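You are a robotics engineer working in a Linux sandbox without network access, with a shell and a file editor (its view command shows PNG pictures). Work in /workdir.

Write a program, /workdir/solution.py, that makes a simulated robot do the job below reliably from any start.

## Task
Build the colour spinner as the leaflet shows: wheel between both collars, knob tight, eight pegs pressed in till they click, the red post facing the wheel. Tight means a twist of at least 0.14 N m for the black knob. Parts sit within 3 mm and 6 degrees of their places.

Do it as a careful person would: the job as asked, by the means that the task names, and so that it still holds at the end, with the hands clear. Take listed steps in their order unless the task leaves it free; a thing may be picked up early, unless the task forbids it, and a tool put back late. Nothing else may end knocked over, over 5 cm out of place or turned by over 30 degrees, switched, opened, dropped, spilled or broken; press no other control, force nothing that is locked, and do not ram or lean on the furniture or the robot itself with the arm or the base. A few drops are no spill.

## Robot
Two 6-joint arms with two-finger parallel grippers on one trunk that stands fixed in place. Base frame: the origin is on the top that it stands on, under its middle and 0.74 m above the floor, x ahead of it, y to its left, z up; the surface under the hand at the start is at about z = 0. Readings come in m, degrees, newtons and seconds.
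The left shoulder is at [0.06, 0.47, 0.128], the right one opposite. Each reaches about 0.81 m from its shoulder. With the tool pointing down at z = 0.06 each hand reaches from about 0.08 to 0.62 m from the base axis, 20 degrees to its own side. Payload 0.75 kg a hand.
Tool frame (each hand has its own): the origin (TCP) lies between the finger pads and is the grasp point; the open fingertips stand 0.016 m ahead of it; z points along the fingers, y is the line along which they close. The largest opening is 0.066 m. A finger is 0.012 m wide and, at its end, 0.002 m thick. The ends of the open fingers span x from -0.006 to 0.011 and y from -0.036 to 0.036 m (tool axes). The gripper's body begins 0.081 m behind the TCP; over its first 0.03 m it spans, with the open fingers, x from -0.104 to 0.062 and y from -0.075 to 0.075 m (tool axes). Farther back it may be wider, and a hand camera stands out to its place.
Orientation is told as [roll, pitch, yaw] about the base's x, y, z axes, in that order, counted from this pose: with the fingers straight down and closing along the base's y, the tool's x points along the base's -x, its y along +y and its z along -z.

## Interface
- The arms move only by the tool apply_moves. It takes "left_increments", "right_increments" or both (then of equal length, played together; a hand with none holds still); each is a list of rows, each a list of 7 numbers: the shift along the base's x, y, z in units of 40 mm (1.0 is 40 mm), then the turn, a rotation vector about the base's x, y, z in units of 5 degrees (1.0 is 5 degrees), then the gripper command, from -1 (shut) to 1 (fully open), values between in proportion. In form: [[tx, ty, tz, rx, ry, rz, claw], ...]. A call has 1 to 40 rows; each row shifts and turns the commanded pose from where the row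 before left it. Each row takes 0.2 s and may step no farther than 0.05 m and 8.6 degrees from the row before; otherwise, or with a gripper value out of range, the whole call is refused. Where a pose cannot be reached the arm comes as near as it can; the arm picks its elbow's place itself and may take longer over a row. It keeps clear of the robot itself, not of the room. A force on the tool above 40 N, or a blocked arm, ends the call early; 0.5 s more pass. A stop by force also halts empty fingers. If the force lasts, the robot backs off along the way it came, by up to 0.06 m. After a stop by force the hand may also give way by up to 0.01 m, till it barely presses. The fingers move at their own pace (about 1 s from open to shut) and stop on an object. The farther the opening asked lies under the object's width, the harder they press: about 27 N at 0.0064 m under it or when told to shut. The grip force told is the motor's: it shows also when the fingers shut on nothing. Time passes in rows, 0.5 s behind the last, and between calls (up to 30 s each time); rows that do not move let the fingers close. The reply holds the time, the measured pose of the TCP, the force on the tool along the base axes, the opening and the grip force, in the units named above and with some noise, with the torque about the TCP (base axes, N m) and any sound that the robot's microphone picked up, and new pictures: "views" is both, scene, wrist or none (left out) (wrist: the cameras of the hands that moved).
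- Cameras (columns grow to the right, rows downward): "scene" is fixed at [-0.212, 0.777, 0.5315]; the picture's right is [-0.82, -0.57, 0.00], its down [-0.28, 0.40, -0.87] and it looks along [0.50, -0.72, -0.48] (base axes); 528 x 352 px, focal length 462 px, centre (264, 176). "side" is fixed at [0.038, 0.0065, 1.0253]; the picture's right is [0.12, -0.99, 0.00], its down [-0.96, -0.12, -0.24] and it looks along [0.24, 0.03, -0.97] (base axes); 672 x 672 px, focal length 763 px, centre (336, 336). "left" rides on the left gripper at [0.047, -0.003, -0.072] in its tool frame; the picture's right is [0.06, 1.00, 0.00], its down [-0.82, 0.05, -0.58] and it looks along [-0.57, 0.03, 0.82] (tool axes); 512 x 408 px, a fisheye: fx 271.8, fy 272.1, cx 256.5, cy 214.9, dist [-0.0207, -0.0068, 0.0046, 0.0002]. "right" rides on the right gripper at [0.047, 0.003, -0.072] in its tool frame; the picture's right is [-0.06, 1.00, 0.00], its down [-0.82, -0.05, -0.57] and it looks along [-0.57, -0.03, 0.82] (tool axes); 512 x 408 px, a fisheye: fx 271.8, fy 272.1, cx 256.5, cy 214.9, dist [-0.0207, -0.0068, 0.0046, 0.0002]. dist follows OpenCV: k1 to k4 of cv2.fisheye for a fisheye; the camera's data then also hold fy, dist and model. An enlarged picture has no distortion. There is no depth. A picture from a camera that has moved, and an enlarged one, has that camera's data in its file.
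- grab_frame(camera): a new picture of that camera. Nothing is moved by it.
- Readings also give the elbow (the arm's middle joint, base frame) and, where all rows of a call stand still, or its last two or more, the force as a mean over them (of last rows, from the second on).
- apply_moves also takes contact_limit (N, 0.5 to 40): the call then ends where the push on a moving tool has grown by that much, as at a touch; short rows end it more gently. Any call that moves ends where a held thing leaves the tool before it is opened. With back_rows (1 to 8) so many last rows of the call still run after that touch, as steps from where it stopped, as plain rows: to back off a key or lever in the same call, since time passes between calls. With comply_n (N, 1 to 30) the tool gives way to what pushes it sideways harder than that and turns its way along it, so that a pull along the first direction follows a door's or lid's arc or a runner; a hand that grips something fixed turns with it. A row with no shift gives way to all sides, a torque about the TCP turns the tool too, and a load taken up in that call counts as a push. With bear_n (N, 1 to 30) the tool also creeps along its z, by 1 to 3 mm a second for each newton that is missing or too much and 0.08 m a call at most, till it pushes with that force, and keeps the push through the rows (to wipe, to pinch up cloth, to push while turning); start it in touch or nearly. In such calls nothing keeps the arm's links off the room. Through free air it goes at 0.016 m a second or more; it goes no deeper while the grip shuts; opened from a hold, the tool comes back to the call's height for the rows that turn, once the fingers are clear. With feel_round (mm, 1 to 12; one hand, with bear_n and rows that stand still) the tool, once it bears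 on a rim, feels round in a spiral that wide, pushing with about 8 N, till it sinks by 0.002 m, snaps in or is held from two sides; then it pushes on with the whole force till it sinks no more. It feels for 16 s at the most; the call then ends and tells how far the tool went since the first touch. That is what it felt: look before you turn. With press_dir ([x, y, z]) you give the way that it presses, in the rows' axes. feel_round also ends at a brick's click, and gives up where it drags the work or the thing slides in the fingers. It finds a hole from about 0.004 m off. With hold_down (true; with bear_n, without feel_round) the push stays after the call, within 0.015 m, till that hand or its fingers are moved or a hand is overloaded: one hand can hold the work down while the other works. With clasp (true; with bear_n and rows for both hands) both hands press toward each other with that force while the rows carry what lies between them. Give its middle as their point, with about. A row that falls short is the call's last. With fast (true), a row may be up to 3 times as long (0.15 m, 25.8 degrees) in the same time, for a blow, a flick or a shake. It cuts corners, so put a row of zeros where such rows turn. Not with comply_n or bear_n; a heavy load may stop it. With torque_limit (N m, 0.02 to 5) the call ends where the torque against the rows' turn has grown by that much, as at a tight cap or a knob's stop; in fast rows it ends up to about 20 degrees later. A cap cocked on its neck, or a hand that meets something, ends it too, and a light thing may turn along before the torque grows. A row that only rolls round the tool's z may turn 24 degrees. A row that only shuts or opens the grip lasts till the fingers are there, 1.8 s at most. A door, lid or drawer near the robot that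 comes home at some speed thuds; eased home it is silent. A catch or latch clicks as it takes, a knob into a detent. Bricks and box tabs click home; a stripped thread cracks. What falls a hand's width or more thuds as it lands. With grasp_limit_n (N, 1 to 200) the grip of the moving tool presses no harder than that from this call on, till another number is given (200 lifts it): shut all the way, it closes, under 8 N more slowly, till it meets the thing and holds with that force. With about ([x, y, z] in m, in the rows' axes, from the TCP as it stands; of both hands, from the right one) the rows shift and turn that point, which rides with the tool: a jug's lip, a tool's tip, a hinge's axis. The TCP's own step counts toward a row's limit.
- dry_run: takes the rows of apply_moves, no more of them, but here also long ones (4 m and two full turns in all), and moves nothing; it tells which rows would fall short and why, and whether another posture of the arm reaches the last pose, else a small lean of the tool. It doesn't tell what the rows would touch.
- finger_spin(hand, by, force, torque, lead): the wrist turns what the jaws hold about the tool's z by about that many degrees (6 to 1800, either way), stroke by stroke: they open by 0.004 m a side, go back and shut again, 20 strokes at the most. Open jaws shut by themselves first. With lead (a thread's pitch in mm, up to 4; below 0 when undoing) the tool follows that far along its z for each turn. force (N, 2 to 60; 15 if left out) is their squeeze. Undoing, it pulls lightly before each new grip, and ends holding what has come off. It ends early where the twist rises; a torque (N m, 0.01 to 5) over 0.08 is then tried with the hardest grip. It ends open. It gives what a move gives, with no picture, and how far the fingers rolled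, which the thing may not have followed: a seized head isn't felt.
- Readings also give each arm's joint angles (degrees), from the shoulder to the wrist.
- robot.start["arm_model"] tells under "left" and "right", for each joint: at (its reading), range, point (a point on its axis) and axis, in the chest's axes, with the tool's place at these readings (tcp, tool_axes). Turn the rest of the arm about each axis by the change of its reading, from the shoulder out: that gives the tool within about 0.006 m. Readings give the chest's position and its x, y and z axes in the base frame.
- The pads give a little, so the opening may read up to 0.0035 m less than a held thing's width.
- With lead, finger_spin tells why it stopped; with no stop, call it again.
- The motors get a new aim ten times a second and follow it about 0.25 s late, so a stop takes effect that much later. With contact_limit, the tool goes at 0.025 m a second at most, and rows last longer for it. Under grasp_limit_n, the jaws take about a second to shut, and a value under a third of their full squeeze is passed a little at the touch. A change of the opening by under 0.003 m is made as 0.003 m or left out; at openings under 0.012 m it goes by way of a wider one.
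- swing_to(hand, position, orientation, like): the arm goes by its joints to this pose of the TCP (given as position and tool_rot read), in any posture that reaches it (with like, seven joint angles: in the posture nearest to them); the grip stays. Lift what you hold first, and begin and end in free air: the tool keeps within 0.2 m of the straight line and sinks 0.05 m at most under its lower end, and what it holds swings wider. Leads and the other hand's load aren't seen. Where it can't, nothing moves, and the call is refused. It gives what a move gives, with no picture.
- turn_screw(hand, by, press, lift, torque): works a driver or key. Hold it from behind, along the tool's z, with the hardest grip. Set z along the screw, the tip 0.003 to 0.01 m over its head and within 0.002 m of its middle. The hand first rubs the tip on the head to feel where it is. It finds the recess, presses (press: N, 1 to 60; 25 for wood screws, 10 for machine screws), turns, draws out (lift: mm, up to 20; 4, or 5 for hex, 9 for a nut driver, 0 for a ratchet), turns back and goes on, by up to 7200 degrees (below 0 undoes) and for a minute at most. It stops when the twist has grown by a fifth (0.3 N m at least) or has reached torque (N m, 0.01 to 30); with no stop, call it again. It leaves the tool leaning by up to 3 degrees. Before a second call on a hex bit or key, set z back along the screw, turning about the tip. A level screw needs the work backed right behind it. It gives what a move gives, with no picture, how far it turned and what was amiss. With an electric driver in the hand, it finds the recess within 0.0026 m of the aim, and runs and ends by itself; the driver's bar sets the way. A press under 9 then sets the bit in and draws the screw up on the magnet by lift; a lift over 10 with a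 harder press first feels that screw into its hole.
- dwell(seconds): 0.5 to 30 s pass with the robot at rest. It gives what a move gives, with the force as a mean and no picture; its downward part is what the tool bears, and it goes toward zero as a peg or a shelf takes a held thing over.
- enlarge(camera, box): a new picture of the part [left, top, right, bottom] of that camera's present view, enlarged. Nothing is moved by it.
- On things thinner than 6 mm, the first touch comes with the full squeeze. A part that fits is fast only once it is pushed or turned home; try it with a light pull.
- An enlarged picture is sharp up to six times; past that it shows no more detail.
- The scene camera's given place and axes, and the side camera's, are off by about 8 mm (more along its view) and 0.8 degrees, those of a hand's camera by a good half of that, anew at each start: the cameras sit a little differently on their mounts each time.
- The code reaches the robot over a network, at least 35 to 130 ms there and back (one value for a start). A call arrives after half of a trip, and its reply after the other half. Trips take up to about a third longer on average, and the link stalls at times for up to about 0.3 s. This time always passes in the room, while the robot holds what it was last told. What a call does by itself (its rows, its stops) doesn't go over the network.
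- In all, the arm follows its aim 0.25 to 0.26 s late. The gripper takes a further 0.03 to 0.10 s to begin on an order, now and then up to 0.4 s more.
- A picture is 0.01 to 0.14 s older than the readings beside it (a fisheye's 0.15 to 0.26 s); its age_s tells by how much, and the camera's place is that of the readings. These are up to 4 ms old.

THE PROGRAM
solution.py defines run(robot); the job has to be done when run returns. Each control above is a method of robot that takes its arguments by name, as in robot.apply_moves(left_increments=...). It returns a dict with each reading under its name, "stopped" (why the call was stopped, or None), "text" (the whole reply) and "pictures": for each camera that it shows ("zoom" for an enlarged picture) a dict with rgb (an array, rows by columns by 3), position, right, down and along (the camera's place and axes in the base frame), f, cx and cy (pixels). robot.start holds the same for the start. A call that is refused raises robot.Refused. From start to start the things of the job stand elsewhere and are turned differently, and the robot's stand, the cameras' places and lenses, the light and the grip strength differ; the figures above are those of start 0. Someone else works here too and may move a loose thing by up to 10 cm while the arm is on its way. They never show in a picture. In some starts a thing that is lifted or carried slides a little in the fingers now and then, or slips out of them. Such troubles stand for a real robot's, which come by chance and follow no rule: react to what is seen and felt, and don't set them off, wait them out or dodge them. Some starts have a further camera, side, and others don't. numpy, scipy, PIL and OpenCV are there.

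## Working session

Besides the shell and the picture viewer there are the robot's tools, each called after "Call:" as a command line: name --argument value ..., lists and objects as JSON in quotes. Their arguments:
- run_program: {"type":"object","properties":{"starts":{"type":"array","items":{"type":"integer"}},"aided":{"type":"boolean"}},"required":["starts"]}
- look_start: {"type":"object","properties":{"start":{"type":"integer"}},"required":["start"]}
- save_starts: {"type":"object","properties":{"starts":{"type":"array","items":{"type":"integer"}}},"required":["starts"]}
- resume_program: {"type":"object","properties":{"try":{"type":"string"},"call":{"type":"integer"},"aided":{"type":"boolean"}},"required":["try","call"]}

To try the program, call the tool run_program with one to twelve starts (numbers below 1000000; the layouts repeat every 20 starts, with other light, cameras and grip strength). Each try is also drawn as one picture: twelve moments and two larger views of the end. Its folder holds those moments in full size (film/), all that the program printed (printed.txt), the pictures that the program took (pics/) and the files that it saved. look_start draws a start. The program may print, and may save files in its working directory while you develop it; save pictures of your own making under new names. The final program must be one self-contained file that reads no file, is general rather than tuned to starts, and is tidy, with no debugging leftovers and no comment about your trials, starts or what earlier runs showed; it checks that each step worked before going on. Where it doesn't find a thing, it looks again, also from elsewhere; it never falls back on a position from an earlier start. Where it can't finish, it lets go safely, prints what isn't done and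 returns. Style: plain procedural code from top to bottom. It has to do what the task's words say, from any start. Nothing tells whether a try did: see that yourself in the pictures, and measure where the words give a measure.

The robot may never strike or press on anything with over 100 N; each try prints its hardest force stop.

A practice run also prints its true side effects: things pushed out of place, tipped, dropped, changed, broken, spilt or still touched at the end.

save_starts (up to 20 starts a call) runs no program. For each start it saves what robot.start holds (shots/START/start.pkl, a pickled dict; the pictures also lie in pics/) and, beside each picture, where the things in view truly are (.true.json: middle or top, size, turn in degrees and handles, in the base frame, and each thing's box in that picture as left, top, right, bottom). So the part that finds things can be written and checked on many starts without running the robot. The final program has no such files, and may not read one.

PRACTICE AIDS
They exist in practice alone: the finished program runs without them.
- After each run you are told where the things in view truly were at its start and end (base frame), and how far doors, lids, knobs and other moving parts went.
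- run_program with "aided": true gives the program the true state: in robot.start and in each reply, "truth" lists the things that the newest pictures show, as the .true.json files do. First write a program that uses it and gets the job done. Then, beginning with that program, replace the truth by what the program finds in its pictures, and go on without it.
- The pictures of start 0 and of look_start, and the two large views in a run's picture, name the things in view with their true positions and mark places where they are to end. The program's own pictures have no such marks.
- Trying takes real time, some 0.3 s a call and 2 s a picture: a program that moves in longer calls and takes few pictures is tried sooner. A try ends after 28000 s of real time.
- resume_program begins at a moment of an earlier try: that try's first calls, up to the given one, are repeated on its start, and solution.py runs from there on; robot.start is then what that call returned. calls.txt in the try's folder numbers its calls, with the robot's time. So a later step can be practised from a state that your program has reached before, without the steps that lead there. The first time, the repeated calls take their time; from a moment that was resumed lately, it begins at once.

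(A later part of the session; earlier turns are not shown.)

```bash
cd /workdir; cat src/f_parts.py; cat src/h_steps.py
```

```text
# ---------------------------------------------------------------- the small parts

SHAFT = np.vstack([block(0.0138, 0.0126, -0.01, 0.072), block(0.0126, 0.0138, -0.01, 0.072)])
POINTER = np.array([[x, y, z] for z in (0.0645, 0.072)
                    for x, y in ((0, -0.007), (0, 0.007), (0.022, -0.007), (0.022, 0.007), (0.042, 0))])
FINGERTIPS = (0.004, 0, 0.0135)

# bodies: convex pieces; rings: round edges, as height and radius; middle: its height on the axis;
# tipped: rotation vectors, in degrees, of the ways in which it can lie;
# colour: the range of its tints; tint: how it stands out; area: as seen from above;
# grip, pad: the height on its axis and the point of the tool that meet in a grasp; lean: the best one.
PARTS = {
    'collar': dict(bodies=[lathe((0, 0.012), (0.012, 0.012))], rings=[(0.012, 0.0054), (0.012, 0.012)],
                   middle=0.008, tipped=[(0, 90, 0)],
                   colour=[(-3, -3, 3), (-1.1, -0.62, 7)], tint=np.array([-0.6, -0.6, 0]), area=3.6e-4,
                   width=0.024, grip=0.0085, pad=FINGERTIPS, lean=20),
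    'knob': dict(bodies=[lathe((0, 0.009), (0.013, 0.009)),
                         lathe((0.0125, 0.016), (0.025, 0.016), (0.027, 0.008), sides=10)], rings=[],
                 middle=0.018, tipped=[(0, 62, 0), (0, 92, 0), (0, 180, 0)],
                 colour=[(-0.35, -0.2, 0), (0.2, 0.2, 4.1)], tint=-UP, area=8e-4,
                 width=0.031, grip=0.019, pad=(0, 0, 0.002), lean=0),
    'peg': dict(bodies=[PEG_BODY, lathe((0, 0.0033), (-0.0062, 0.0033), (-0.008, 0.0021))], rings=[],
                middle=0.008, tipped=[(0, 90, 0), (0, 0, 0), (0, 180, 0)],
                colour=[(-0.3, -0.16, 4.1), (0.2, 0.2, 7)], tint=UP, area=2.4e-4,
                width=0.013, grip=0.0073, pad=FINGERTIPS, lean=25),
    'post': dict(bodies=[SHAFT, POINTER], rings=[],
                 middle=0.038, tipped=[(90, 0, 0), (-90, 0, 0), (0, -90, 0), (0, 0, 0)],
                 colour=[(-3, 0.55, 0), (0.2, 4, 7)], tint=np.array([0, 0.8, 0]), area=13e-4,
                 width=0.014, grip=0.047, pad=FINGERTIPS, lean=20),
    'wheel': dict(bodies=[WHEEL_DISC, lathe((DISC, HUB_RADIUS), (HUB_TOP, HUB_RADIUS))],
                  width=0.032, grip=DISC + 0.021, pad=(0.002, 0, 0), lean=0),
}


def surface(kind, frame):
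    """Points on a part at this pose."""
    return carry(frame, np.vstack(PARTS[kind]['bodies']))


def middle(kind, frame):
    return carry(frame, PARTS[kind]['middle'] * UP)


def shown_bodies(kind, sunk):
    """A part's convex pieces, less the foot or the pin if that is sunk in a hole."""
    floor = 0 if sunk else -1
    return [np.maximum(body, [-1, -1, floor]) for body in PARTS[kind]['bodies'] if body[:, 2].max() > floor]


def part_outline(kind, sunk=False):
    if kind == 'wheel':
        return wheel_details
    bodies, rings = shown_bodies(kind, sunk), [circle(height * UP, radius, 16) for height, radius in PARTS[kind]['rings']]
    return lambda eye: joined([silhouettes(bodies, eye, 48)] + rings)


def relief(points, margin=0.0):
    """The height of the table, the board, the base or the wheel under these points."""
    heights = np.zeros(np.shape(points)[:-1])
    for name, size, top in (('board', BOARD_SIZE, BOARD_TOP), ('base', BASE_SIZE, BASE_TOP)):
        inside = (abs(carry(inv(things[name]), points)[..., :2]) < np.array(size) / 2 + margin).all(-1)
        heights = np.where(inside, things[name][2, 3] + top, heights)
    inside = norm((points - things['wheel'][:3, 3])[..., :2], axis=-1) < WHEEL_RADIUS + margin
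    return np.where(inside, things['wheel'][2, 3] + DISC, heights)


def top_of(name):
    return things[name][2, 3] + BIG[name]['face']


def support(point):
    """Which of the big things lies under a point, if any."""
    return next((name for name in things if abs(top_of(name) - relief(point)) < 1e-6), None)


def fit_part(shot, kind, guess, doubt, rise=0.0007):
    """Fits a standing or lying part within about `doubt` of a pose. Returns its pose and how well it fits."""
    seen = inv(camera(shot)) @ guess
    reach = 1.5 * doubt * shot['f'] / norm(seen[:3, 3])
    turn = {'knob': 15 * DEG, 'post': 5 * DEG}.get(kind, 0.001) if upright(guess) else 12 * DEG
    spread = covariance([doubt, doubt, rise, 0.5 * DEG, 0.5 * DEG, turn], inv(guess))
    outline = part_outline(kind, upright(guess))
    start = fit_outline(shot, outline, seen, spread, [size for size in (20, 14, 9) if size < reach] + [5],
                        PARTS[kind]['tint'])[0]
    shift, _, share, hits = fit_outline(shot, outline, seen, spread, (3, 2, 2), None, start)
    found = flat(0, 0, 0, guess[2, :3] @ shift[3:]) @ guess
    found[:3, 3] = carry(guess, shift[:3])
    return found, share * (hits > 20)


def coloured(shot, kind, frame, scale=0.7):
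    """The share of a part's outline, drawn in or else widened, that shows the part's colour."""
    seen = inv(camera(shot)) @ frame
    bodies = shown_bodies(kind, upright(frame))
    rims = [silhouette(body, inv(seen)[:3, 3], 24)[0] for body in (bodies if scale < 1 else [np.vstack(bodies)])]
    pixels = project(shot, carry(seen, np.vstack([rim.mean(0) + scale * (rim - rim.mean(0)) for rim in rims])))
    matching, shown = cv2.inRange(sample(shot['tints'], pixels[None]), *PARTS[kind]['colour'])[0] > 0, in_view(shot, pixels)
    return (matching & shown).sum() / max(shown.sum(), 0.4 * len(shown))


def blobs(shot, kind, centre, half, thorough):
    """The lines of sight to all patches near a point that have this part's colour and size.

    A thorough search also combs larger patches, as a part may touch a sector of its own colour.
    """
    pixels, points = top_view(shot, centre[2], centre, half, 0.001)
    mask = cv2.inRange(sample(shot['tints'], pixels), *PARTS[kind]['colour']) * in_view(shot, pixels)
    count, labels, stats, _ = cv2.connectedComponentsWithStats(cv2.morphologyEx(mask, cv2.MORPH_OPEN, np.ones((3, 3))))
    sizes = stats[:, cv2.CC_STAT_AREA] * 1e-6 / PARTS[kind]['area']
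    found = [points[labels == k].mean(0) for k in range(1, count) if 0.25 < sizes[k] < 3.5]
    for k in range(1, count):
        if thorough and 1.6 < sizes[k] < 0.004 / PARTS[kind]['area']:
            found += list(points[::12, ::12][labels[::12, ::12] == k])
    return [unit(point - camera(shot)[:3, 3]) for point in found]


def at_rest(kind, turn):
    """The pose of a part that is turned like this and lies with its middle over the origin."""
    frame = pose(turn=turn) @ flat(0, 0, -PARTS[kind]['middle'])
    return raised(frame, -surface(kind, frame)[:, 2].min())


def resting(shot, kind, ray, tipped, yaws):
    """The poses of a part that is tipped like this and rests with its middle on a line of sight."""
    eye, rest, frames = camera(shot)[:3, 3], at_rest(kind, np.array(tipped) * DEG), []
    for floor in [0, *map(top_of, things)]:
        place = eye + ray * (floor + middle(kind, rest)[2] - eye[2]) / ray[2]
        if relief(place, -0.004) - 0.001 < floor < relief(place, 0.004) + 0.001:
            frames += [flat(*place[:2], floor, yaw * DEG) @ rest for yaw in yaws]
    return frames


def sockets(kind):
    """For each hole that a loose peg or the post can stand in, the poses that it can have there."""
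    if kind == 'post':
        return [[things[name] @ flat(*place, k * 90 * DEG) for k in range(4)]
                for name, place in (('board', POST_PLACE), ('base', SOCKET))]
    places = [carry(things['board'], place) for place in PEG_PLACES]
    places += [carry(things['wheel'], hole(k) + 0.002 * UP) for k in range(8) if job['mounted'] and k not in job['pegs']]
    return [[flat(*place)] for place in places if kind == 'peg']


def scored(shot, kind, guesses, doubt):
    """The poses and scores of the fits that start from these poses and show the part's colour."""
    fits = []
    for frame, share in (fit_part(shot, kind, guess, doubt) for guess in guesses if visible(shot, middle(kind, guess))):
        hidden = 1 - visible(shot, surface(kind, frame)).mean()
        score = share - 0.3 * hidden - 0.03 * (not upright(frame))
        if score > 0.6 and hidden < (0.7 if kind == 'post' else 0.35) and (
                coloured(shot, kind, frame) > (0.6 if kind == 'post' else 0.15)):
            fits.append((frame, score - 0.6 * coloured(shot, kind, frame, 1.3)))
    return fits


def spot(shot, kind, centre, half=0.17, thorough=False):
    """The poses of the parts of this kind that a picture shows near a point. A thorough search finds fallen ones too."""
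    eye, apart = camera(shot)[:3, 3], 0.03 if kind == 'post' else 0.8 * PARTS[kind]['width']

    def beside(frame, ray):
        return norm(np.cross(middle(kind, frame) - eye, ray)) < apart

    fits = scored(shot, kind, [guess for guesses in sockets(kind) for guess in guesses
                               if abs(guess[:3, 3] - centre)[:2].max() < half], 0.004)
    for ray in blobs(shot, kind, centre, half, thorough):
        fits += scored(shot, kind, resting(shot, kind, ray, (0, 0, 0), {'collar': [0], 'knob': [0, 18]}.get(kind, [])), 0.005)
        for tipped in PARTS[kind]['tipped'] * int(thorough and not any(
                score > 0.9 and beside(frame, ray) for frame, score in fits if kind != 'knob')):
            yaws = np.arange(0, 360, 22.5) if kind == 'post' or tipped[1] % 180 else [0, 18]
            fits += scored(shot, kind, resting(shot, kind, ray, tipped, yaws), 0.007)
    found = []
    for frame, score in sorted(fits, key=lambda fit: -fit[1]):
        if not any(beside(better, unit(middle(kind, frame) - eye)) for better in found):
            found.append(frame)
            LOG('   spot', kind, middle(kind, frame) * 1000, frame[:3, 2], '%.0f %.2f col %.2f' % (heading(frame[:, 0]) / DEG, score, coloured(shot, kind, frame)))  #DEV
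    return found


# ---------------------------------------------------------------- the steps

COLLAR_SEAT, WHEEL_SEAT = flat(*SPINDLE[:2], BASE_TOP), flat(*SPINDLE[:2], BASE_TOP + 0.012)
TOP_COLLAR_SEAT, KNOB_SEAT = flat(0, 0, HUB_TOP), flat(0, 0, HUB_TOP + 0.012)
POST_SEAT = flat(*SOCKET - 0.006 * UP, np.pi)
STACK = lathe((DISC, HUB_RADIUS), (0.071, HUB_RADIUS))
SPINDLE_SHOULDER = 0.080
STROKE = 140  # degrees to either side


def survey():
    """Finds the board, the wheel and the base, and sees each from three sides to calibrate the arms."""
    for side in arms:
        regain_aim(side)
    for side, name, floor, centre in (('right', 'board', 0, (0.3, -0.17)), ('left', 'wheel', TRAY_FLOOR, (0.33, 0.36)),
                                      ('left', 'base', 0, (0.3, 0.12))):
        for aside in ((0, 0), (-0.06, 0), (0, -0.09), (0, 0.07), (0.06, 0)):
            point = np.add(centre, aside)
            shot = look(side, (grasp_pose((*point, 0.27), 0, -6 * DEG), FAST), opening=FULL_OPENING)
            found = shot and discover(shot, name, floor, point, 0.2)
            if found:
                break
        require(found, f'the {name} is not to be found')
        for turn, lean, height in ((-35, 10, 0.16), (45, 15, 0.14)):
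            point = things[name][:3, 3]
            yaw = turn * DEG + 0.5 * azimuth(side, point)
            tool = grasp_pose(carry(flat(*point, yaw), (0, 0, height)), yaw, lean * DEG * (name != 'base'))
            loosen(name, 0.0003, 0.1 * DEG)
            shot = look(side, (tool, FAST)) if ease(side, tool) > -0.5 else None
            if shot and not track(shot, name):
                discover(shot, name, floor, point, 0.14)


def thread_on(side, anchor, place, watcher=None):
    """Slides the held collar or wheel down the spindle to its place."""
    to_shoulder = things['base'][2, 3] + SPINDLE_SHOULDER - (things[anchor] @ place)[2, 3]
    goal = hover(side, anchor, place, to_shoulder + 0.018, 0.0008, watcher)
    left = lower(side, goal, [to_shoulder - 0.006, 0.001])
    require(left < to_shoulder - 0.003, 'the part does not go over the spindle')


def standing(kind, anchor, place, side, leeway=0.002):
    """Looks whether a part of this kind stands at a place on the anchor; in doubt, with both hands. Returns its pose if so."""
    for favourite in (side, other(side)):
        shot = locate(anchor, favourite, place)
        target = things[anchor] @ place
        found, share = max((fit_part(shot, kind, target @ flat(0, 0, 0, turn * DEG), 0.001, leeway)
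                            for turn in ((0, 18) if kind == 'knob' else (0,))), key=lambda fit: fit[1])
        score = (share + coloured(shot, kind, found)) * (norm((found - target)[:3, 3]) < 1.5 * leeway)
        LOG('   seated', kind, (found - target)[:3, 3] * 1000, '%.2f' % share, '%.2f' % coloured(shot, kind, found))  #DEV
        if abs(score - 0.65) > 0.15:
            break
    return [found] * int(score > 0.65)


def add_collar(anchor, place):
    if any(arm['held'] for arm in arms.values()):
        locate(anchor, 'right')
    elif standing('collar', anchor, place, 'right'):
        return
    side = fetch('collar', anchor, place)
    thread_on(side, anchor, place)
    let_go(side)
    require(standing('collar', anchor, place, side), 'the collar is not seated')


def wheel_is_on():
    locate('base', 'left')
    if any(arm['held'] for arm in arms.values()):
        return False
    locate('wheel', 'left')
    return norm(things['wheel'][:3, 3] - (things['base'] @ WHEEL_SEAT)[:3, 3]) < 0.005


def seat_wheel():
    things['wheel'] = flat(*(things['base'] @ WHEEL_SEAT)[:3, 3], heading(things['wheel'][:, 0]))
    forget('wheel')


def add_wheel():
    if not wheel_is_on():
        side = fetch('wheel', 'base', WHEEL_SEAT)
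        watcher = other(side)
        sight = viewpoint(watcher, carry(things['base'] @ WHEEL_SEAT, BIG['wheel']['extent']), 0.15)[1]
        move(watcher, *route(watcher, sight), opening=FULL_OPENING)
        thread_on(side, 'base', WHEEL_SEAT, watcher)
        let_go(side, 0.09)
        seat_wheel()
        require(wheel_is_on(), 'the wheel is not seated')
    job['mounted'] = True
    seat_wheel()


def screw_down(side):
    """Turns the gripped knob, stroke by stroke, to its stop. It is pressed so that the base stays put."""
    centre = flat(*(things['wheel'] @ raised(KNOB_SEAT, 0.005))[:3, 3])
    ahead = azimuth(side, centre[:3, 3])

    def at(turn):
        return centre @ grasp('knob', ahead + turn * DEG, 0), FAST

    def present():
        return wrap(facing(true_pose(side)) - ahead) / DEG

    for stroke in range(16):
        push = 12 if stroke else 4
        move(side, at(present()), push=push, rest=2)
        stopped = move(side, *map(at, np.linspace(present(), -STROKE, 9)[1:]), push=push, torque_limit=0.3)['stopped']
        if stopped:
            twisting = [move(side, *legs, push=16, rest=1)[side + '_moment'][2] for legs in ([(at(present() - 12)[0], SLOW)], [])]
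            LOG('  STROKE', stroke, twisting, true_pose(side)[:3, 3] * 1000); TRUTH(side, ('knob', 'base'))  #DEV
            move(side, at(present()), push=0, rest=1)
            return 'torque' in stopped and np.mean(twisting) > 0.25
        move(side, at(present()), push=0, rest=1)
        move(side, opening=0.044, rest=3, push=0)
        move(side, *map(at, np.linspace(present(), STROKE, 9)[1:]), push=0)
        move(side, opening=0, rest=4, push=0)
        if not grips(side, PARTS['knob']['width']):
            break
    return False


def add_knob():
    holding = any(arm['held'] for arm in arms.values())
    on_stud = standing('knob', 'wheel', raised(KNOB_SEAT, 0.004), 'left', 0.005)
    if on_stud and not holding:
        way = best_way('knob', takings('knob', on_stud[0]), on_stud[0])
        require(way['merit'] > -0.5, 'the knob is out of reach')
        side = way['side']
        take_hold('knob', way)
    else:
        side = fetch('knob', 'wheel', KNOB_SEAT)
        move(side, (raised(hover(side, 'wheel', KNOB_SEAT, 0.018, 0.0006), 0.005), SLOW), push=0)
    part_with(side)
    tight = screw_down(side)
    let_go(side)
    require(tight and standing('knob', 'wheel', KNOB_SEAT, side), 'the knob is not tight')


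def off_station(side, number):
    """How far the wheel has to turn anticlockwise to bring this hole nearest to an arm's shoulder."""
    wheel = things['wheel']
    return wrap(heading(SHOULDER[side] - wheel[:3, 3]) - heading(wheel[:, 0]) - number * 45 * DEG)


def turning_pose(side, number, turn, height, lean):
    """The tool's pose round a fitted peg, once the wheel has turned by so much."""
    point = carry(things['wheel'] @ flat(0, 0, height, turn), hole(number))
    return flat(*point) @ grasp('peg', azimuth(side, point), lean * DEG)


def turning_lean(side, number, turn):
    """How well, and with which lean, an arm can turn the wheel by so much."""
    return max((min(ease(side, turning_pose(side, number, each, 0.02, lean)) for each in (0, turn)) - lean / 300, lean)
               for lean in range(15, 46, 5))


def peg_side():
    """The hand that fits the pegs: the right one, which is next to the board, if it reaches the wheel."""
    return 'right' if turning_lean('right', min(range(8), key=lambda k: abs(off_station('right', k))), 0)[0] > -0.1 else 'left'


def turn_wheel(side):
    """Turns the wheel on by one hole, with the nearest fitted peg between the open fingers."""
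    number = min(job['pegs'], key=lambda k: abs(off_station(side, k)))
    turn = off_station(side, number - 1)
    lean = turning_lean(side, number, turn)[1]

    def at(share, height):
        return turning_pose(side, number, share * turn, height, lean)

    LOG('TURN', side, turn / DEG, lean)  #DEV
    park(other(side))
    shot = look(side, *route(side, at(0, 0.04)), (at(0, 0.03), SLOW), opening=PARTS['peg']['width'] + 0.008)
    require(follow(shot, 'wheel'), 'the wheel is not where it was')
    move(side, *[(at(share, 0.004), 0.006) for share in np.linspace(0, 1.07, 7)], push=0, rest=2)
    move(side, (at(1, 0.04), 0.008), push=0)
    things['wheel'] = things['wheel'] @ flat(0, 0, 0, turn)


def count_pegs(side):
    """Looks at the wheel, and strikes out the pegs whose holes show dark and open."""
    shot = locate('wheel', side)
    for number in list(job['pegs']):
        frame = things['wheel'] @ flat(*hole(number))
        spots = carry(frame, np.vstack([circle((0, 0, 0), 0.0015, 8)[0], circle((0, 0, 0), 0.005, 8)[0]]))
        brightness = sample(shot['tints'], project(shot, carry(inv(camera(shot)), spots))[None])[0, :, 2]
        LOG('   peg', number, '%.2f %.2f' % (brightness[8:].mean() - brightness[:8].mean(), coloured(shot, 'peg', frame)))  #DEV
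        if visible(shot, spots).all() and brightness[:8].mean() < brightness[8:].mean() - 0.6 and coloured(shot, 'peg', frame) < 0.3:
            job['pegs'].remove(number)


def press_in(side, goal):
    """Sets the held peg's pin down on its hole and presses. Returns whether the peg snapped in."""
    job['snapped'], start, bias = False, true_pose(side), arms[side]['bias']
    ahead = flat(0, 0, 0, facing(goal))[:3, 0]
    gap = (goal - start)[:3, 3]
    keep_lead(side)
    move(side, (pose(ahead * (ahead @ gap - 0.0006) + UP * (gap[2] + 0.005)) @ start, 0.003), push=0)
    LOG('  LAND', 0.6, 0, carry(flat(0, 0, 0, -heading(ahead)), (true_pose(side) - goal)[:3, 3]) * 1000, arms[side]['force'])  #DEV
    seat = raised(true_pose(side), (goal - true_pose(side))[2, 3])
    for push in (4, 8, 12, 15, 18):
        move(side, (seat, SLOW), push=push, rest=1)
        LOG('  PRESS', push, carry(flat(0, 0, 0, -heading(ahead)), (true_pose(side) - goal)[:3, 3]) * 1000, arms[side]['force'], job['snapped'])  #DEV
        if job['snapped'] or (push > 4 and (true_pose(side) - seat)[2, 3] > 0.0053):
            break
    move(side, (raised(true_pose(side), 0.001), SLOW), push=0, rest=1)
    arms[side]['bias'] = bias
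    return job['snapped']


def add_peg(side):
    """Fits a peg in the open hole that is nearest to this arm."""
    number = min((k for k in range(8) if k not in job['pegs']), key=lambda k: abs(off_station(side, k)))
    place = flat(*hole(number), number * 45 * DEG)
    side = fetch('peg', 'wheel', place, side)
    for aside in np.array([(0, 0), (0.5, -0.6), (-0.8, 0.4), (1, 0.6), (0, -1.2), (0, 1.2)]) / 1000:
        if press_in(side, hover(side, 'wheel', place @ flat(*aside), 0.018, 0.00045)):
            job['pegs'].append(number)
            LOG('SNAP', aside * 1000)  #DEV
            let_go(side)
            job['left_at'] = None
            return
        move(side, (raised(true_pose(side), 0.015), SLOW), push=0)
        regain_aim(side)
    raise Trouble('the peg does not snap in')


def add_pegs(count):
    """Goes on until the wheel is seen to have so many pegs."""
    for _ in range(12):
        count_pegs(peg_side())
        if len(job['pegs']) >= count:
            return
        side = peg_side()
        if any(arm['held'] for arm in arms.values()) or any(
                abs(off_station(side, k)) < 25 * DEG for k in range(8) if k not in job['pegs']):
            add_peg(side)
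            if len(job['pegs']) == count < 8:
                return
        else:
            turn_wheel(side)
    raise Trouble('the wheel does not turn')


def add_post():
    holding = any(arm['held'] for arm in arms.values())
    if standing('post', 'base', POST_SEAT, 'right') and not holding:
        return
    side = fetch('post', 'base', POST_SEAT)
    goal = hover(side, 'base', POST_SEAT, 0.023, 0.0007)
    require(lower(side, goal, [0.008]) < 0.012, 'the post does not enter its socket')
    for push in (8, 14):
        move(side, (goal, SLOW), push=push, rest=2)
        LOG('  POST', push, (true_pose(side) - goal)[:3, 3] * 1000, arms[side]['force']); TRUTH(side, 'post')  #DEV
    move(side, (true_pose(side), SLOW), push=0, rest=1)
    let_go(side)
    require(standing('post', 'base', POST_SEAT, side), 'the post is not seated')


def clear_hands():
    for side, arm in arms.items():
        if arm['held']:
            put_back(side)
    for side in arms:
        park(side)


STEPS = [('finding the parts', survey),
         ('the lower collar', add_collar, 'base', COLLAR_SEAT),
         ('the wheel', add_wheel),
         ('the upper collar', add_collar, 'wheel', TOP_COLLAR_SEAT),
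         ('the knob', add_knob),
         *[(f'peg {count}', add_pegs, count) for count in range(1, 9)],
         ('the red post', add_post)]


def recover():
    """Brings both hands up into free air, open unless they hold a part."""
    job['upset'] = True
    for side, arm in arms.items():
        arm['bias'] = np.zeros(6)
        if not (arm['held'] and grips(side, arm['held']['way']['width'])):
            part_with(side)
            move(side, opening=min(max(arm['opening'], 0.012) + SPREAD, FULL_OPENING), rest=3, push=0)
        if lift_needed(side, true_pose(side)) > 0:
            move(side, (raised(true_pose(side), lift_needed(side, true_pose(side))), 0.008), push=0)
        regain_aim(side)


def attempt(step, *arguments):
    """Tries a step several times. Returns whether it got done."""
    for count in range(6):
        try:
            if count or step is clear_hands:
                recover()
            step(*arguments)
            return True
        except (Trouble, job['robot'].Refused) as trouble:
            print(f'Trouble: {trouble}.')
            LOG('TROUBLE', trouble)  #DEV
    return False


def run(robot):
    begin(robot)
    job['robot'] = COUNTED(robot)  #DEV
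    if STATE: RESTORE(robot)  #DEV
    CHECK(job['done'])  #DEV
    while job['done'] < len(STEPS) and attempt(*STEPS[job['done']][1:]):
        job.update(done=job['done'] + 1, left_at=None, upset=False)
        CHECK(job['done'])  #DEV
    attempt(clear_hands)
    FLUSH()  #DEV
    missing = [step[0] for step in STEPS[job['done']:]]
    print('Not done: ' + ', '.join(missing) + '.' if missing else 'The colour spinner is built.')
```

```bash
cd /workdir; sed -n 1,330p src/g_hands.py
```

```text
# ---------------------------------------------------------------- choosing how to reach

TRAVEL = 0.12    # the hand and what it carries pass everything at this height
SPREAD = 0.018   # how much wider than a part the fingers open for it
ALL_ROUND = np.arange(0, 360, 15) * DEG
PARKED = {'left': (0.36, 0.38, 0.18), 'right': (0.36, -0.32, 0.18)}


def other(side):
    return 'left' if side == 'right' else 'right'


def azimuth(side, point):
    return heading(point[:2] - SHOULDER[side][:2])


def ease(side, tool):
    """How well the arm can take a pose: 1 is easy, and below 0 it is at a limit."""
    q, span = wanted_joints(side, tool), norm(wrist_offset(side, tool))
    inward = q[0] * (1 if side == 'right' else -1)
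    elbow_inward = (ELBOW_OFFSET * np.cos(q[1]) + UPPER_ARM * np.sin(q[1])) * np.sin(inward)
    roll, bend, spin = abs(q[3:] / DEG)
    return min(1, (76 - inward / DEG) / 3, (elbow_inward + 0.035) / 0.025, (0.596 - span) / 0.025, (span - 0.17) / 0.05,
               (bend - 15) / 20, (122 - bend) / 10, (85 - roll) / 20, (168 - spin) / 15) - roll / 400 - spin / 700


def viewpoint(side, points, nearest=-1):
    """How well, and from which pose, the hand's camera can look at these points."""
    arm, centre, options = arms[side], (points.max(0) + points.min(0)) / 2, []
    for back, lean, height in ((-0.02, 0, 0.17), (0.01, 0, 0.17), (0, 0, 0.22), (0.04, 10, 0.17), (0.04, 10, 0.22),
                               (0.1, 20, 0.17), (0.17, 25, 0.17)):
        for yaw in np.arange(-90, 91, 15) * DEG:
            tool = grasp_pose(carry(flat(*centre[:2], height, yaw), (-back, 0, 0)), yaw, lean * DEG)
            shown = in_view(arm['lens'], project(arm['lens'], carry(inv(tool @ arm['mount']), points))).mean()
            options.append((ease(side, tool) + 2 * shown - 3 * back - 2 * height - 0.1 * abs(yaw) - 9 * (back < nearest), tool))
    return max(options, key=lambda option: option[0])


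@cache
def hand_points(opening):
    """Points on the fingers, the gripper's body and its camera, in the tool's frame."""
    levels = np.arange(-80, 17, 4)
    low, high, inner, outer = (np.interp(levels, [-81, -45, -10, 16], marks) for marks in (
        [-31, -23, -10, -1], [28, 26, 14, 9], [8, 6, 2.6, 0], [45, 29, 13.4, 2]))
    finger = np.vstack([np.c_[low + share * (high - low), y, levels] for share in (0, 0.5, 1) for y in (inner, outer)])
    finger = finger / 1000 + [0, opening / 2, 0]
    body = [(x, y, -0.081) for x in np.linspace(-0.104, 0.062, 12) for y in np.linspace(-0.075, 0.075, 11)]
    lens = [(x, y, -0.062) for x in (0.04, 0.055, 0.07) for y in (-0.02, 0, 0.02)]
    return np.vstack([finger, finger * [1, -1, 1], body, lens])


def obstacles(kind, part):
    """Upright cylinders, as x, y, radius and top, round everything but the part at this pose.

    A post that has not been made out counts as standing on the board, facing all ways.
    """
    spindle = carry(things['base'], SPINDLE)
    found = [(0, 0, 0.06, 1)] + [(*spindle[:2], 0.016, 0.108)] * int(norm(spindle[:2] - part[:2, 3]) > 0.008)
    others = [(name, frame) for name, frames in job['loose'].items() for frame in frames]
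    others += [('post', frame) for frame in sockets('post')[0] if kind != 'post' and not job['loose']['post']]
    others += [('peg', things['wheel'] @ flat(*hole(k))) for k in job['pegs']]
    for name, frame in others:
        for body in PARTS[name]['bodies'] * int(norm((frame - part)[:2, 3]) > 0.008):
            points = carry(frame, body)
            centre = (points.max(0) + points.min(0))[:2] / 2
            found.append((*centre, norm(points[:, :2] - centre, axis=1).max(), points[:, 2].max()))
    return np.array(found)


def merit(side, tool, opening, around):
    """How well the hand can come down to a pose between the things around it."""
    reach = ease(side, tool) if abs(tool[2, 1]) < 0.2 and tool[2, 2] < -0.69 else -9
    if reach < -1:
        return reach - 10
    reach = min(reach, ease(side, raised(tool, max(TRAVEL - tool[2, 3], 0.02))))
    points = carry(tool, hand_points(opening))
    beside = norm(points[:, None, :2] - around[:, :2], axis=2) - around[:, 2]
    room = np.maximum(beside, points[:, 2:] - around[:, 3]).min()
    above = (points[:, 2] - relief(points, 0.002)).min()
    return reach + min(0, room / 0.008 - 1, above / 0.002 - 1)


def grasp(kind, spin, lean, pad=None):
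    """The tool's pose in a part's frame: leaning off the part's axis, in a direction that is spun round it."""
    return grasp_pose(PARTS[kind]['grip'] * UP, spin, lean, pad or PARTS[kind]['pad'])


def holds(kind, part):
    """Groups of grasps, each group round the part's axis. A lying part can also be taken by its ends."""
    width, (low, high) = PARTS[kind]['width'], np.sort(surface(kind, np.eye(4))[:, 2])[[0, -1]]
    pad, spread = (None, SPREAD) if upright(part) else (FINGERTIPS, 0.012)
    for lean in np.array(range(-20 * (kind == 'post'), 46, 5) if upright(part) else range(-180, 180, 5)) * DEG:
        for spins in ALL_ROUND[::6, None] if kind == 'post' else [ALL_ROUND]:
            yield [dict(hold=grasp(kind, spin, lean, pad), spin=spin, lean=lean, width=width, opening=width + spread)
                   for spin in spins]
    for yaw in (-90 * DEG, 90 * DEG) * int(abs(part[2, 2]) < 0.2 and kind != 'post'):
        for spin in ALL_ROUND:
            axes = flat(0, 0, (low + high) / 2, spin) @ pose(turn=(0, 90 * DEG, 0))
            yield [dict(hold=axes @ grasp_pose((0, 0, 0), yaw, 0, FINGERTIPS), spin=spin, lean=None,
                        width=high - low, opening=high - low + spread)]


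def takings(kind, part):
    """For each hand, the best grasp of each group that it can take on a part."""
    around = obstacles(kind, part)
    found = [max((dict(way, part=part, side=side, merit=merit(side, part @ way['hold'], way['opening'], around))
                  for way in group), key=lambda way: way['merit']) for group in holds(kind, part) for side in arms]
    return [way for way in found if way['merit'] > -1]


def putting(kind, way, in_hand, target):
    """The merit of the best way round in which a hand can set a part at a target, and that turn."""
    around = obstacles(kind, target)
    return max((merit(way['side'], target @ flat(0, 0, 0, turn) @ inv(in_hand), way['opening'], around), turn)
               for turn in ([0] if kind == 'post' else ALL_ROUND))


def suits(kind, way, target, relay):
    """The knob and the wheel are fitted from straight above, and the post from behind its pointer."""
    if way['lean'] is None or abs(way['lean']) > 46 * DEG:
        return not upright(target) or (relay and way['lean'] and abs(way['lean']) < 61 * DEG)
    if kind == 'post':
        return relay or (way['spin'] == 0 and way['lean'] > -21 * DEG)
    return relay or way['lean'] == 0 or kind in ('collar', 'peg')


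def best_way(kind, grasps, target, favourite=None, relay=None):
    """Of these grasps, the best one for bringing a part to a target: its place, or else a relay."""
    ways = [dict(merit=-9, worth=-9)]
    for way in grasps:
        if suits(kind, way, target, relay):
            merits = way['merit'], putting(kind, way, inv(way['hold']), target)[0]
            awkward = 0.3 if way['lean'] is None else abs(way['lean'] / DEG - PARTS[kind]['lean']) / 500
            worth = min(merits) + 0.2 * max(merits) - awkward - 0.5 * (favourite == other(way['side']))
            ways.append(dict(way, merit=min(merits), worth=worth))
    return dict(max(ways, key=lambda way: way['worth']), relay=relay, detours=0)


def standing_relays(kind):
    """Places where a part can be stood to be taken anew, each with the thing that it is on."""
    if kind == 'post':
        return [('board', flat(*POST_PLACE, k * 90 * DEG)) for k in range(4)]
    if kind == 'peg':
        return [('board', flat(*PEG_PLACES[k])) for k in job['bare']]
    if job['mounted']:
        return [('wheel', flat(0, 0, DISC, (k + 0.5) * 45 * DEG) @ flat(0.054, 0)) for k in (1, 2, 3, 6, 7)]
    return [('base', flat(*SPINDLE[:2], BASE_TOP, k * 60 * DEG) @ flat(0.06, 0)) for k in range(1, 6) if kind != 'wheel']


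def lying_relays(kind, part):
    """The ways round in which a fallen part can be laid on a free spot of the board."""
    around = obstacles(kind, part)

    def room(place):
        return min(0.04, *(norm(carry(things['board'], place)[:2] - around[:, :2], axis=1) - around[:, 2]))

    place = max((np.array([x, 0.04, BOARD_TOP]) for x in (0.02, 0, 0.04, -0.02, 0.06, -0.04)), key=room)
    rest = at_rest(kind, untwist(part)[3:] if kind == 'post' else np.array(PARTS[kind]['tipped'][0]) * DEG)
    return [('board', flat(*place, yaw) @ rest) for yaw in ALL_ROUND[::2]]


def promise(way):
    return way['merit'] - way['detours'] - 2 * (way['merit'] < -0.1)


def choose_way(kind, parts, target, favourite=None, may_lie=True):
    """The best way to bring one of these parts to a target: directly, or else by relays."""
    way, detour = best_way(kind, [], target), 0.6 if kind == 'peg' else 0.1
    for part in parts:
        if way['merit'] < 0.4:
            way = max(way, best_way(kind, takings(kind, part), target, favourite), key=promise)
    for part in parts[:1] * int(promise(way) < 0.5 - detour):
        grasps = takings(kind, part)
        for anchor, place in standing_relays(kind) + (lying_relays(kind, part) if may_lie and not upright(part) else []):
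            if way['merit'] > 0.3 and not upright(place):
                break
            between = things[anchor] @ place
            first = best_way(kind, grasps, between, relay=(anchor, place))
            if first['merit'] - detour > promise(way):
                onward = (best_way(kind, takings(kind, between), target) if upright(place) else
                          choose_way(kind, [between], target, may_lie=False))
                first.update(merit=min(first['merit'], onward['merit']), detours=onward['detours'] + detour)
                way = max(way, first, key=promise)
    return way


# ---------------------------------------------------------------- getting about and keeping track

TABLE = [np.array([x, y, 0]) for y in (-0.1, 0.1, -0.3, 0.3) for x in (0.34, 0.18)]


def lift_needed(side, tool):
    """How far a pose has to be raised for the hand and what it holds to pass over everything."""
    held = arms[side]['held']
    points = np.vstack([hand_points(0.05)] + ([surface(held['kind'], held['pose'])] if held else []))
    return TRAVEL - carry(tool, points)[:, 2].min()


def route(side, goal):
    """The legs that bring the tool over everything to a pose."""
    start = true_pose(side)
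    if norm(goal[:2, 3] - start[:2, 3]) < 0.012 and norm(untwist(inv(start) @ goal)[3:]) < 15 * DEG:
        return [(goal, FAST)]
    lifts = [(frame, lift_needed(side, frame)) for frame in (start, goal)]
    return [(raised(frame, lift), FAST) for frame, lift in lifts if lift > 0] + [(goal, FAST)]


def settle(goal):
    """The legs that end at a pose always from the same side, so that friction acts alike."""
    start = raised(goal, 0.012)
    start[:3, 3] += 0.005 * goal[:3, 1]
    return [(start, 0.01), (goal, SLOW)]


def park(side):
    goal = grasp_pose(PARKED[side], 0)
    if norm((goal - true_pose(side))[:3, 3]) > 0.02:
        move(side, *route(side, goal))


def view(points, favourite=None):
    """Looks at some points from above, with the hand that sees them best."""
    options = []
    for side, arm in arms.items():
        score, tool = viewpoint(side, points)
        burden = 0 if arm['held'] is None else 3 if arm['held']['kind'] == 'wheel' else 1
        options.append((score + 1.5 * (side == favourite) - burden, side, tool))
    _, side, tool = max(options, key=lambda option: option[0])
    park(other(side))
    return look(side, *route(side, tool), opening=None if arms[side]['held'] else FULL_OPENING)


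def unhidden(shot, name):
    """The picture without the parts of it where something stands in front of this thing."""
    hiding = [carry(held_pose(side), body) for side, arm in arms.items() if arm['held']
              for body in PARTS[arm['held']['kind']]['bodies']]
    if job['mounted'] and name != 'board':
        bodies = [STACK] + [PEG_BODY + hole(k) for k in job['pegs']] + [WHEEL_DISC] * (name == 'base')
        hiding += [carry(things['wheel'], body) for body in bodies]
    rest = dict(shot)
    for points in hiding:
        cover_body(rest, points)
    return rest


def tie(name):
    """Once the wheel is on the spindle, the base and the wheel shift together."""
    if job['mounted'] and name != 'board':
        gap = (things['wheel'][:3, 3] - carry(things['base'], SPINDLE))[:2]
        things['base' if name == 'wheel' else 'wheel'][:2, 3] += gap if name == 'wheel' else -gap


def align_holes(shot):
    """Turns the wheel's pose so that its holes lie on the picture's dark spots."""
    turns = np.arange(-22, 22, 0.5) * DEG
    spots = np.vstack([circle(hole(k), 0.002, 8)[0] for k in range(8)])
    pixels = np.array([project(shot, carry(inv(camera(shot)) @ things['wheel'] @ flat(0, 0, 0, turn), spots))
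                       for turn in turns])
    brightness, shown = sample(shot['tints'], pixels)[..., 2], in_view(shot, pixels)
    if shown.any():
        dark = shown & (brightness < np.median(brightness[shown]) - 1)
        counts = np.convolve(dark.sum(1), np.array([1, 2, 3, 4, 3, 2, 1]) / 16, 'same')
        if counts.max() > 3:
            things['wheel'] = things['wheel'] @ flat(0, 0, 0, turns[np.argmax(counts)])


def follow(shot, name):
    """Keeps up with the board, the base or the wheel, which may have shifted a little."""
    loosen(name, 0.0015, *((4 * DEG, 0.0002, 0.2 * DEG) if name == 'wheel' else (0.3 * DEG,)))
    shot.setdefault('marks', [])  #DEV
    shot = unhidden(shot, name)
    if name == 'wheel' and job['mounted']:
        align_holes(shot)
    found = track(shot, name)
    tie(name)
    return found


def count_sectors(shot):
    """Tells by the sectors' colours which of the wheel's eight holes is which."""
    middles = circle(DISC * UP, 0.048, 8)[0]
    pixels = project(shot, carry(inv(camera(shot)) @ things['wheel'], middles))
    tints, colours = sample(shot['tints'], pixels[None])[0, :, :2], wheel_pattern(*middles.T[:2, None])[0][0, :, :2]
    shown = in_view(shot, pixels)
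    if shown.sum() >= 4:
        seen, *expected = (unit((each[shown] - each[shown].mean(0)).ravel())
                           for each in [tints] + [np.roll(colours, k, 0) for k in range(8)])
        scores = np.array(expected) @ seen
        LOG('sectors', scores)  #DEV
        if scores.max() > scores[0] + 0.3:
            things['wheel'] = things['wheel'] @ flat(0, 0, 0, np.argmax(scores) * 45 * DEG)


def locate(name, favourite=None, place=np.eye(4)):
    """Makes sure where the board, the base or the wheel is. Returns a picture of it and of a place on it."""
    last = things[name][:3, 3].copy()
    points = carry(things[name], np.vstack([BIG[name]['extent'], circle(place[:3, 3] + 0.03 * UP, 0.025, 8)[0]]))
    for aside in ((0, 0, 0), (0, -0.1, 0), (0, 0.1, 0), (0.08, 0, 0), (-0.08, 0, 0)):
        shot = view(points + aside, favourite)
        found = follow(shot, name)
        if not found and job['mounted'] and name != 'board':
            found = discover(shot, 'wheel', things['wheel'][2, 3], last, 0.14)
            tie('wheel')
            found = found and (name == 'wheel' or discover(unhidden(shot, name), name, 0, things[name][:3, 3], 0.04))
        elif not found:
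            found = discover(shot, name, last[2], last, 0.14)
        if found:
            if name == 'wheel':
                count_sectors(unhidden(shot, name))
            return shot if norm(things[name][:3, 3] - last) < 0.03 else locate(name, favourite, place)
    raise Trouble(f'the {name} is not to be found')


def in_place(kind, frame):
    """Whether a part at this pose is one of those that are already fitted."""
    if norm(frame[:2, 3] - carry(things['base'], SPINDLE)[:2]) < 0.012:
        return True
    return kind == 'peg' and any(norm((frame[:3, 3] - carry(things['wheel'], hole(k)))[:2]) < 0.01 for k in job['pegs'])


def note_parts(shot, sought, centre, thorough):
    """Brings the loose parts up to date with a picture. Returns those of the kind sought, the handiest first."""
    shot.setdefault('marks', [])  #DEV
    shot, seen = unhidden(shot, 'wheel'), {}
    for kind, known in job['loose'].items():
        found = spot(shot, kind, centre * [1, 1, 0] + 0.025 * UP, thorough=thorough and kind == sought)
        seen[kind] = [frame for frame in found if not in_place(kind, frame)]
        job['loose'][kind] = seen[kind] + [frame for frame in known if not visible(shot, middle(kind, frame))]
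```

```bash
cd /workdir; sed -n 331,600p src/g_hands.py
```

```text
    for k, place in enumerate(carry(things['board'], PEG_PLACES)):
        if any(norm(frame[:3, 3] - place) < 0.005 for frame in job['loose']['peg']):
            job['bare'].discard(k)
        elif visible(shot, place):
            job['bare'].add(k)
    return sorted(seen[sought], key=lambda frame: norm(frame[:3, 3] - SHOULDER['right']))


def searches(kind):
    """Looks, view after view, for loose parts of a kind: where one was left, on the board, then all round.

    Yields the parts of each view, and whether they have to be looked at more closely.
    """
    if kind == 'wheel':
        yield [things['wheel']], False
        return
    left_at, upset = job['left_at'], job['upset']
    job.update(left_at=None, upset=False)
    places = [(name, things[name][:3, 3]) for name in ('board', 'base')] + [(None, point) for point in TABLE]
    if left_at is not None:
        places = [(support(left_at), left_at)] + sorted(places, key=lambda place: norm(place[1] - left_at) + (not place[0]))
    for name, point in places:
        if name:
            shot = locate(name, place=flat(*POST_PLACE + 0.04 * UP) if (name, kind) == ('board', 'post') else np.eye(4))
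        else:
            shot = view(rectangle(point * [1, 1, 0], 0.18, 0.22, 6)[0])
        if not upset:
            yield note_parts(shot, kind, point, False), False
        for part in sorted(note_parts(shot, kind, point, True), key=upright):
            yield [part], True


# ---------------------------------------------------------------- taking and putting

def held_pose(side):
    return true_pose(side) @ arms[side]['held']['pose']


def grips(side, width):
    """Whether the fingers are as far apart as a part is wide."""
    return abs(arms[side]['opening'] + 0.0015 - width) < 0.004


def see_held(shot, side):
    """Measures how the part sits in the fingers, where it may have slid."""
    held = arms[side]['held']
    kind, axes = held['kind'], flat(0, 0, PARTS[held['kind']]['grip'], held['way']['spin'])
    require(grips(side, held['way']['width']), f'the {kind} is not in the fingers')
    if held['way']['lean'] is None:
        return
    outline, seen = part_outline(kind), inv(camera(shot)) @ held_pose(side)
    doubt = covariance([0.002, 0.002, 0.002, 2 * DEG, 2 * DEG, 3 * DEG] if kind == 'wheel' else
                       [0.002, 0.0007, 0.002, 1 * DEG, 3 * DEG, 5 * DEG if kind == 'knob' else 0.01], axes)
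    fits = [fit_outline(shot, outline, seen, doubt, reaches) for reaches in ((3, 2, 2), (12, 8, 5, 3, 2))]
    shift, _, share, hits = max(fits, key=lambda fit: fit[3])
    if share < 0.7:
        slides = [axes @ pose((0, 0, drop), (0, swing * DEG, 0)) @ inv(axes) for drop in (0, -0.004) for swing in (-12, 0, 12)]
        slid = max((fit_outline(shot, outline, seen @ slide, doubt, (12, 8, 5, 3, 2)) + (slide,) for slide in slides),
                   key=lambda fit: fit[3])
        if slid[2] > 0.75 and slid[3] > 1.2 * hits:
            shift, share = untwist(slid[4] @ twist(slid[0])), slid[2]
    held.update(sure=share > 0.42, clearest=max(held['clearest'], share))
    if held['sure'] and share > 0.78 * held['clearest']:
        held['pose'] = held['pose'] @ twist(shift)
    LOG('   held', kind, '%.2f' % share, shift[:3] * 1000, shift[3:] / DEG, 'in tool', held['pose'][:3, 3] * 1000, 'world', held_pose(side)[:3, 3] * 1000, held_pose(side)[:2, 2] / DEG)  #DEV
    require(held['sure'], f'the {kind} is not seen in the fingers')


def refit(shot, kind, part, doubt):
    """A part's pose in a new picture."""
    if kind == 'wheel':
        require(follow(shot, 'wheel'), 'the wheel is not where it was')
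        return things['wheel']
    name = support(middle(kind, part))
    if name:
        place = inv(things[name]) @ part
        follow(shot, name)
        part = things[name] @ place
    part, share = fit_part(shot, kind, part, doubt)
    LOG('   refit', kind, part[:3, 3] * 1000, part[:3, 2], '%.2f' % share)  #DEV
    require(share > 0.55, f'the {kind} is not where it was')
    return part


def approach(kind, way):
    """Brings the open hand over a part. Returns its picture, and how high it is above the grasp."""
    side, goal = way['side'], way['part'] @ way['hold']
    over = surface(kind, way['part'])[:, 2].max() + 0.012 - carry(goal, FINGERTIPS)[2]
    park(other(side))
    return look(side, *route(side, raised(goal, over + 0.02)), (raised(goal, over), SLOW), opening=way['opening']), over


def find_way(kind, target, favourite):
    """Finds a loose part of this kind and a way to bring it to the target."""
    for parts, doubtful in searches(kind):
        for _ in range(3):
            way = choose_way(kind, parts, target, favourite)
            if way['merit'] < -0.1:
                break
            if not doubtful:
                return way
            centre, axis = middle(kind, way['part']), way['part'][:3, 2]
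            shot = unhidden(approach(kind, way)[0], 'wheel')
            parts = [frame for frame in spot(shot, kind, centre, 0.07 if kind == 'post' else 0.03, True)
                     if norm(middle(kind, frame) - centre) < 0.02][:1]
            job['loose'][kind] = parts + [frame for frame in job['loose'][kind] if frame is not way['part']]
            if parts and norm(middle(kind, parts[0]) - centre) < 0.005 and (
                    abs(parts[0][:3, 2] @ axis) if kind == 'collar' else parts[0][:3, 2] @ axis) > 0.97:
                return way
    raise Trouble(f'no loose {kind} is to be found within reach')


def take_hold(kind, way):
    """Comes down on a part, looking as it goes, and shuts the fingers on it."""
    side, arm = way['side'], arms[way['side']]
    LOG('PICK', kind, side, 'lean %s spin %.0f yaw %.0f merit %.2f' % (way['lean'] and round(way['lean'] / DEG), way['spin'] / DEG, facing(way['part'] @ way['hold']) / DEG, way['merit']), 'relay' * bool(way.get('relay')), way['part'][:3, 2])  #DEV
    job['left_at'] = way['part'][:3, 3]
    shot, over = approach(kind, way)
    part = refit(shot, kind, way['part'], 0.005)
    for _ in range(3):
        goal = part @ way['hold']
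        part = refit(look(side, (raised(goal, over), 0.008), (goal, SLOW)), kind, part, 0.002)
        LOG('   pick miss', (inv(part @ way['hold']) @ true_pose(side))[:3, 3] * 1000)  #DEV
        if norm((part @ way['hold'] - true_pose(side))[:3, 3]) < 0.002:
            break
    move(side, opening=0, rest=5)
    require(grips(side, way['width']), f'the fingers missed the {kind}')
    in_hand = inv(true_pose(side)) @ part
    in_hand[1, 3] -= carry(in_hand, carry(way['hold'], FINGERTIPS))[1]
    arm['held'] = dict(kind=kind, way=way, pose=in_hand, origin=true_pose(side), sure=True, clearest=0)


def pick(kind, way):
    """Takes a part, lifts it a little and looks how it sits."""
    side, taken = way['side'], way['part'][:3, 3]
    take_hold(kind, way)
    for frames in job['loose'].values():
        frames[:] = [frame for frame in frames if norm(frame[:3, 3] - taken) > 0.008]
    job['bare'] |= {k for k, place in enumerate(carry(things['board'], PEG_PLACES)) if norm(place - taken) < 0.005}
    see_held(look(side, (raised(true_pose(side), 0.03), SLOW)), side)


def hover(side, anchor, place, height, tolerance, watcher=None):
    """Holds the part over its place on the anchor. Returns the tool's pose that puts it there."""
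    held = arms[side]['held']

    def goal():
        return things[anchor] @ place @ flat(0, 0, 0, held['turn']) @ inv(held['pose'])

    def check(*legs):
        if watcher:
            move(side, *legs)
        shot = look(watcher) if watcher else look(side, *legs)
        see_held(shot, side)
        require(follow(shot, anchor), f'the {anchor} is not where it was')

    if not watcher:
        park(other(side))
    if len(route(side, goal())) > 1:
        check(*route(side, raised(goal(), max(height + 0.02, lift_needed(side, goal())))))
    for count in range(5):
        check(*settle(raised(goal(), height)))
        miss = carry(flat(0, 0, 0, -facing(goal())), (held_pose(side) - things[anchor] @ place)[:3, 3])
        LOG('   hover miss', (miss - height * UP) * 1000)  #DEV
        if norm(miss[:2] * [0.5, 1]) < tolerance * (1 + count / 4):
            break
    return goal()


def feel_round(side):
    """Lets the tool feel round in a small spiral until the part sinks."""
    reply = job['robot'].apply_moves(**{side + '_increments': [[0, 0, 0, 0, 0, 0, -1]] * 5},
                                     bear_n=5, press_dir=[0, 0, -1], feel_round=3)
    note(reply)
    lose_aim(side)
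    LOG('  BEAR', reply['clock'], true_pose(side)[:3, 3] * 1000, 'part', held_pose(side)[:3, 3] * 1000, arms[side]['force'], SOUND(reply))  #DEV


def lower(side, goal, heights):
    """Lowers the tool by stages to a pose, feeling for the way wherever the part is held up."""
    for height in heights:
        if true_pose(side)[2, 3] - goal[2, 3] > height + 0.002:
            move(side, (raised(goal, height), SLOW), push=0)
        if true_pose(side)[2, 3] - goal[2, 3] > height + 0.004:
            feel_round(side)
            goal = raised(true_pose(side), goal[2, 3] - true_pose(side)[2, 3])
    return true_pose(side)[2, 3] - goal[2, 3]


def part_with(side):
    """Notes where the held part has left the hand."""
    if arms[side]['held']:
        job['left_at'] = held_pose(side)[:3, 3]
        if arms[side]['held']['kind'] == 'wheel':
            things['wheel'] = flat(*job['left_at'][:2], TRAY_FLOOR, heading(held_pose(side)[:, 0]))
            forget('wheel')
    arms[side]['held'] = None


def let_go(side, rise=0.05):
    """Opens the fingers and lifts the hand."""
    held = arms[side]['held']
    part_with(side)
    move(side, opening=held['way']['opening'] if held else PARTS['knob']['width'] + SPREAD, rest=4)
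    move(side, (raised(true_pose(side), rise), 0.008), push=0)
    regain_aim(side)


def put_down(side, anchor, place):
    """Sets the held part on a place from where it can be taken again."""
    if arms[side]['held']['kind'] in ('peg', 'post') and upright(place):
        lower(side, hover(side, anchor, place, 0.017, 0.0007), [0.004, 0])
    else:
        move(side, (hover(side, anchor, place, 0.012, 0.003), SLOW), push=0)
    let_go(side)


def put_back(side):
    """Sets the held part down where it was taken."""
    origin = arms[side]['held']['origin']
    park(other(side))
    move(side, *route(side, raised(origin, 0.04)), *settle(raised(origin, 0.016)))
    lower(side, origin, [0.003, 0])
    let_go(side)


def fetch(kind, anchor, place, favourite=None):
    """Gets a part into a hand that can fit it at a place on the anchor. Returns that hand."""
    for _ in range(4):
        if not any(arm['held'] for arm in arms.values()):
            pick(kind, find_way(kind, things[anchor] @ place, favourite))
        side, held = next((side, arm['held']) for side, arm in arms.items() if arm['held'])
        relay = held['way']['relay']
        target = things[relay[0]] @ relay[1] if relay else things[anchor] @ place
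        score, held['turn'] = putting(kind, held['way'], held['pose'], target)
        LOG('   putting %.2f' % score)  #DEV
        if score < -0.8 or not held['sure']:
            put_back(side)
        elif relay:
            put_down(side, *relay)
        else:
            return side
    raise Trouble(f'the {kind} cannot be brought to its place')
```

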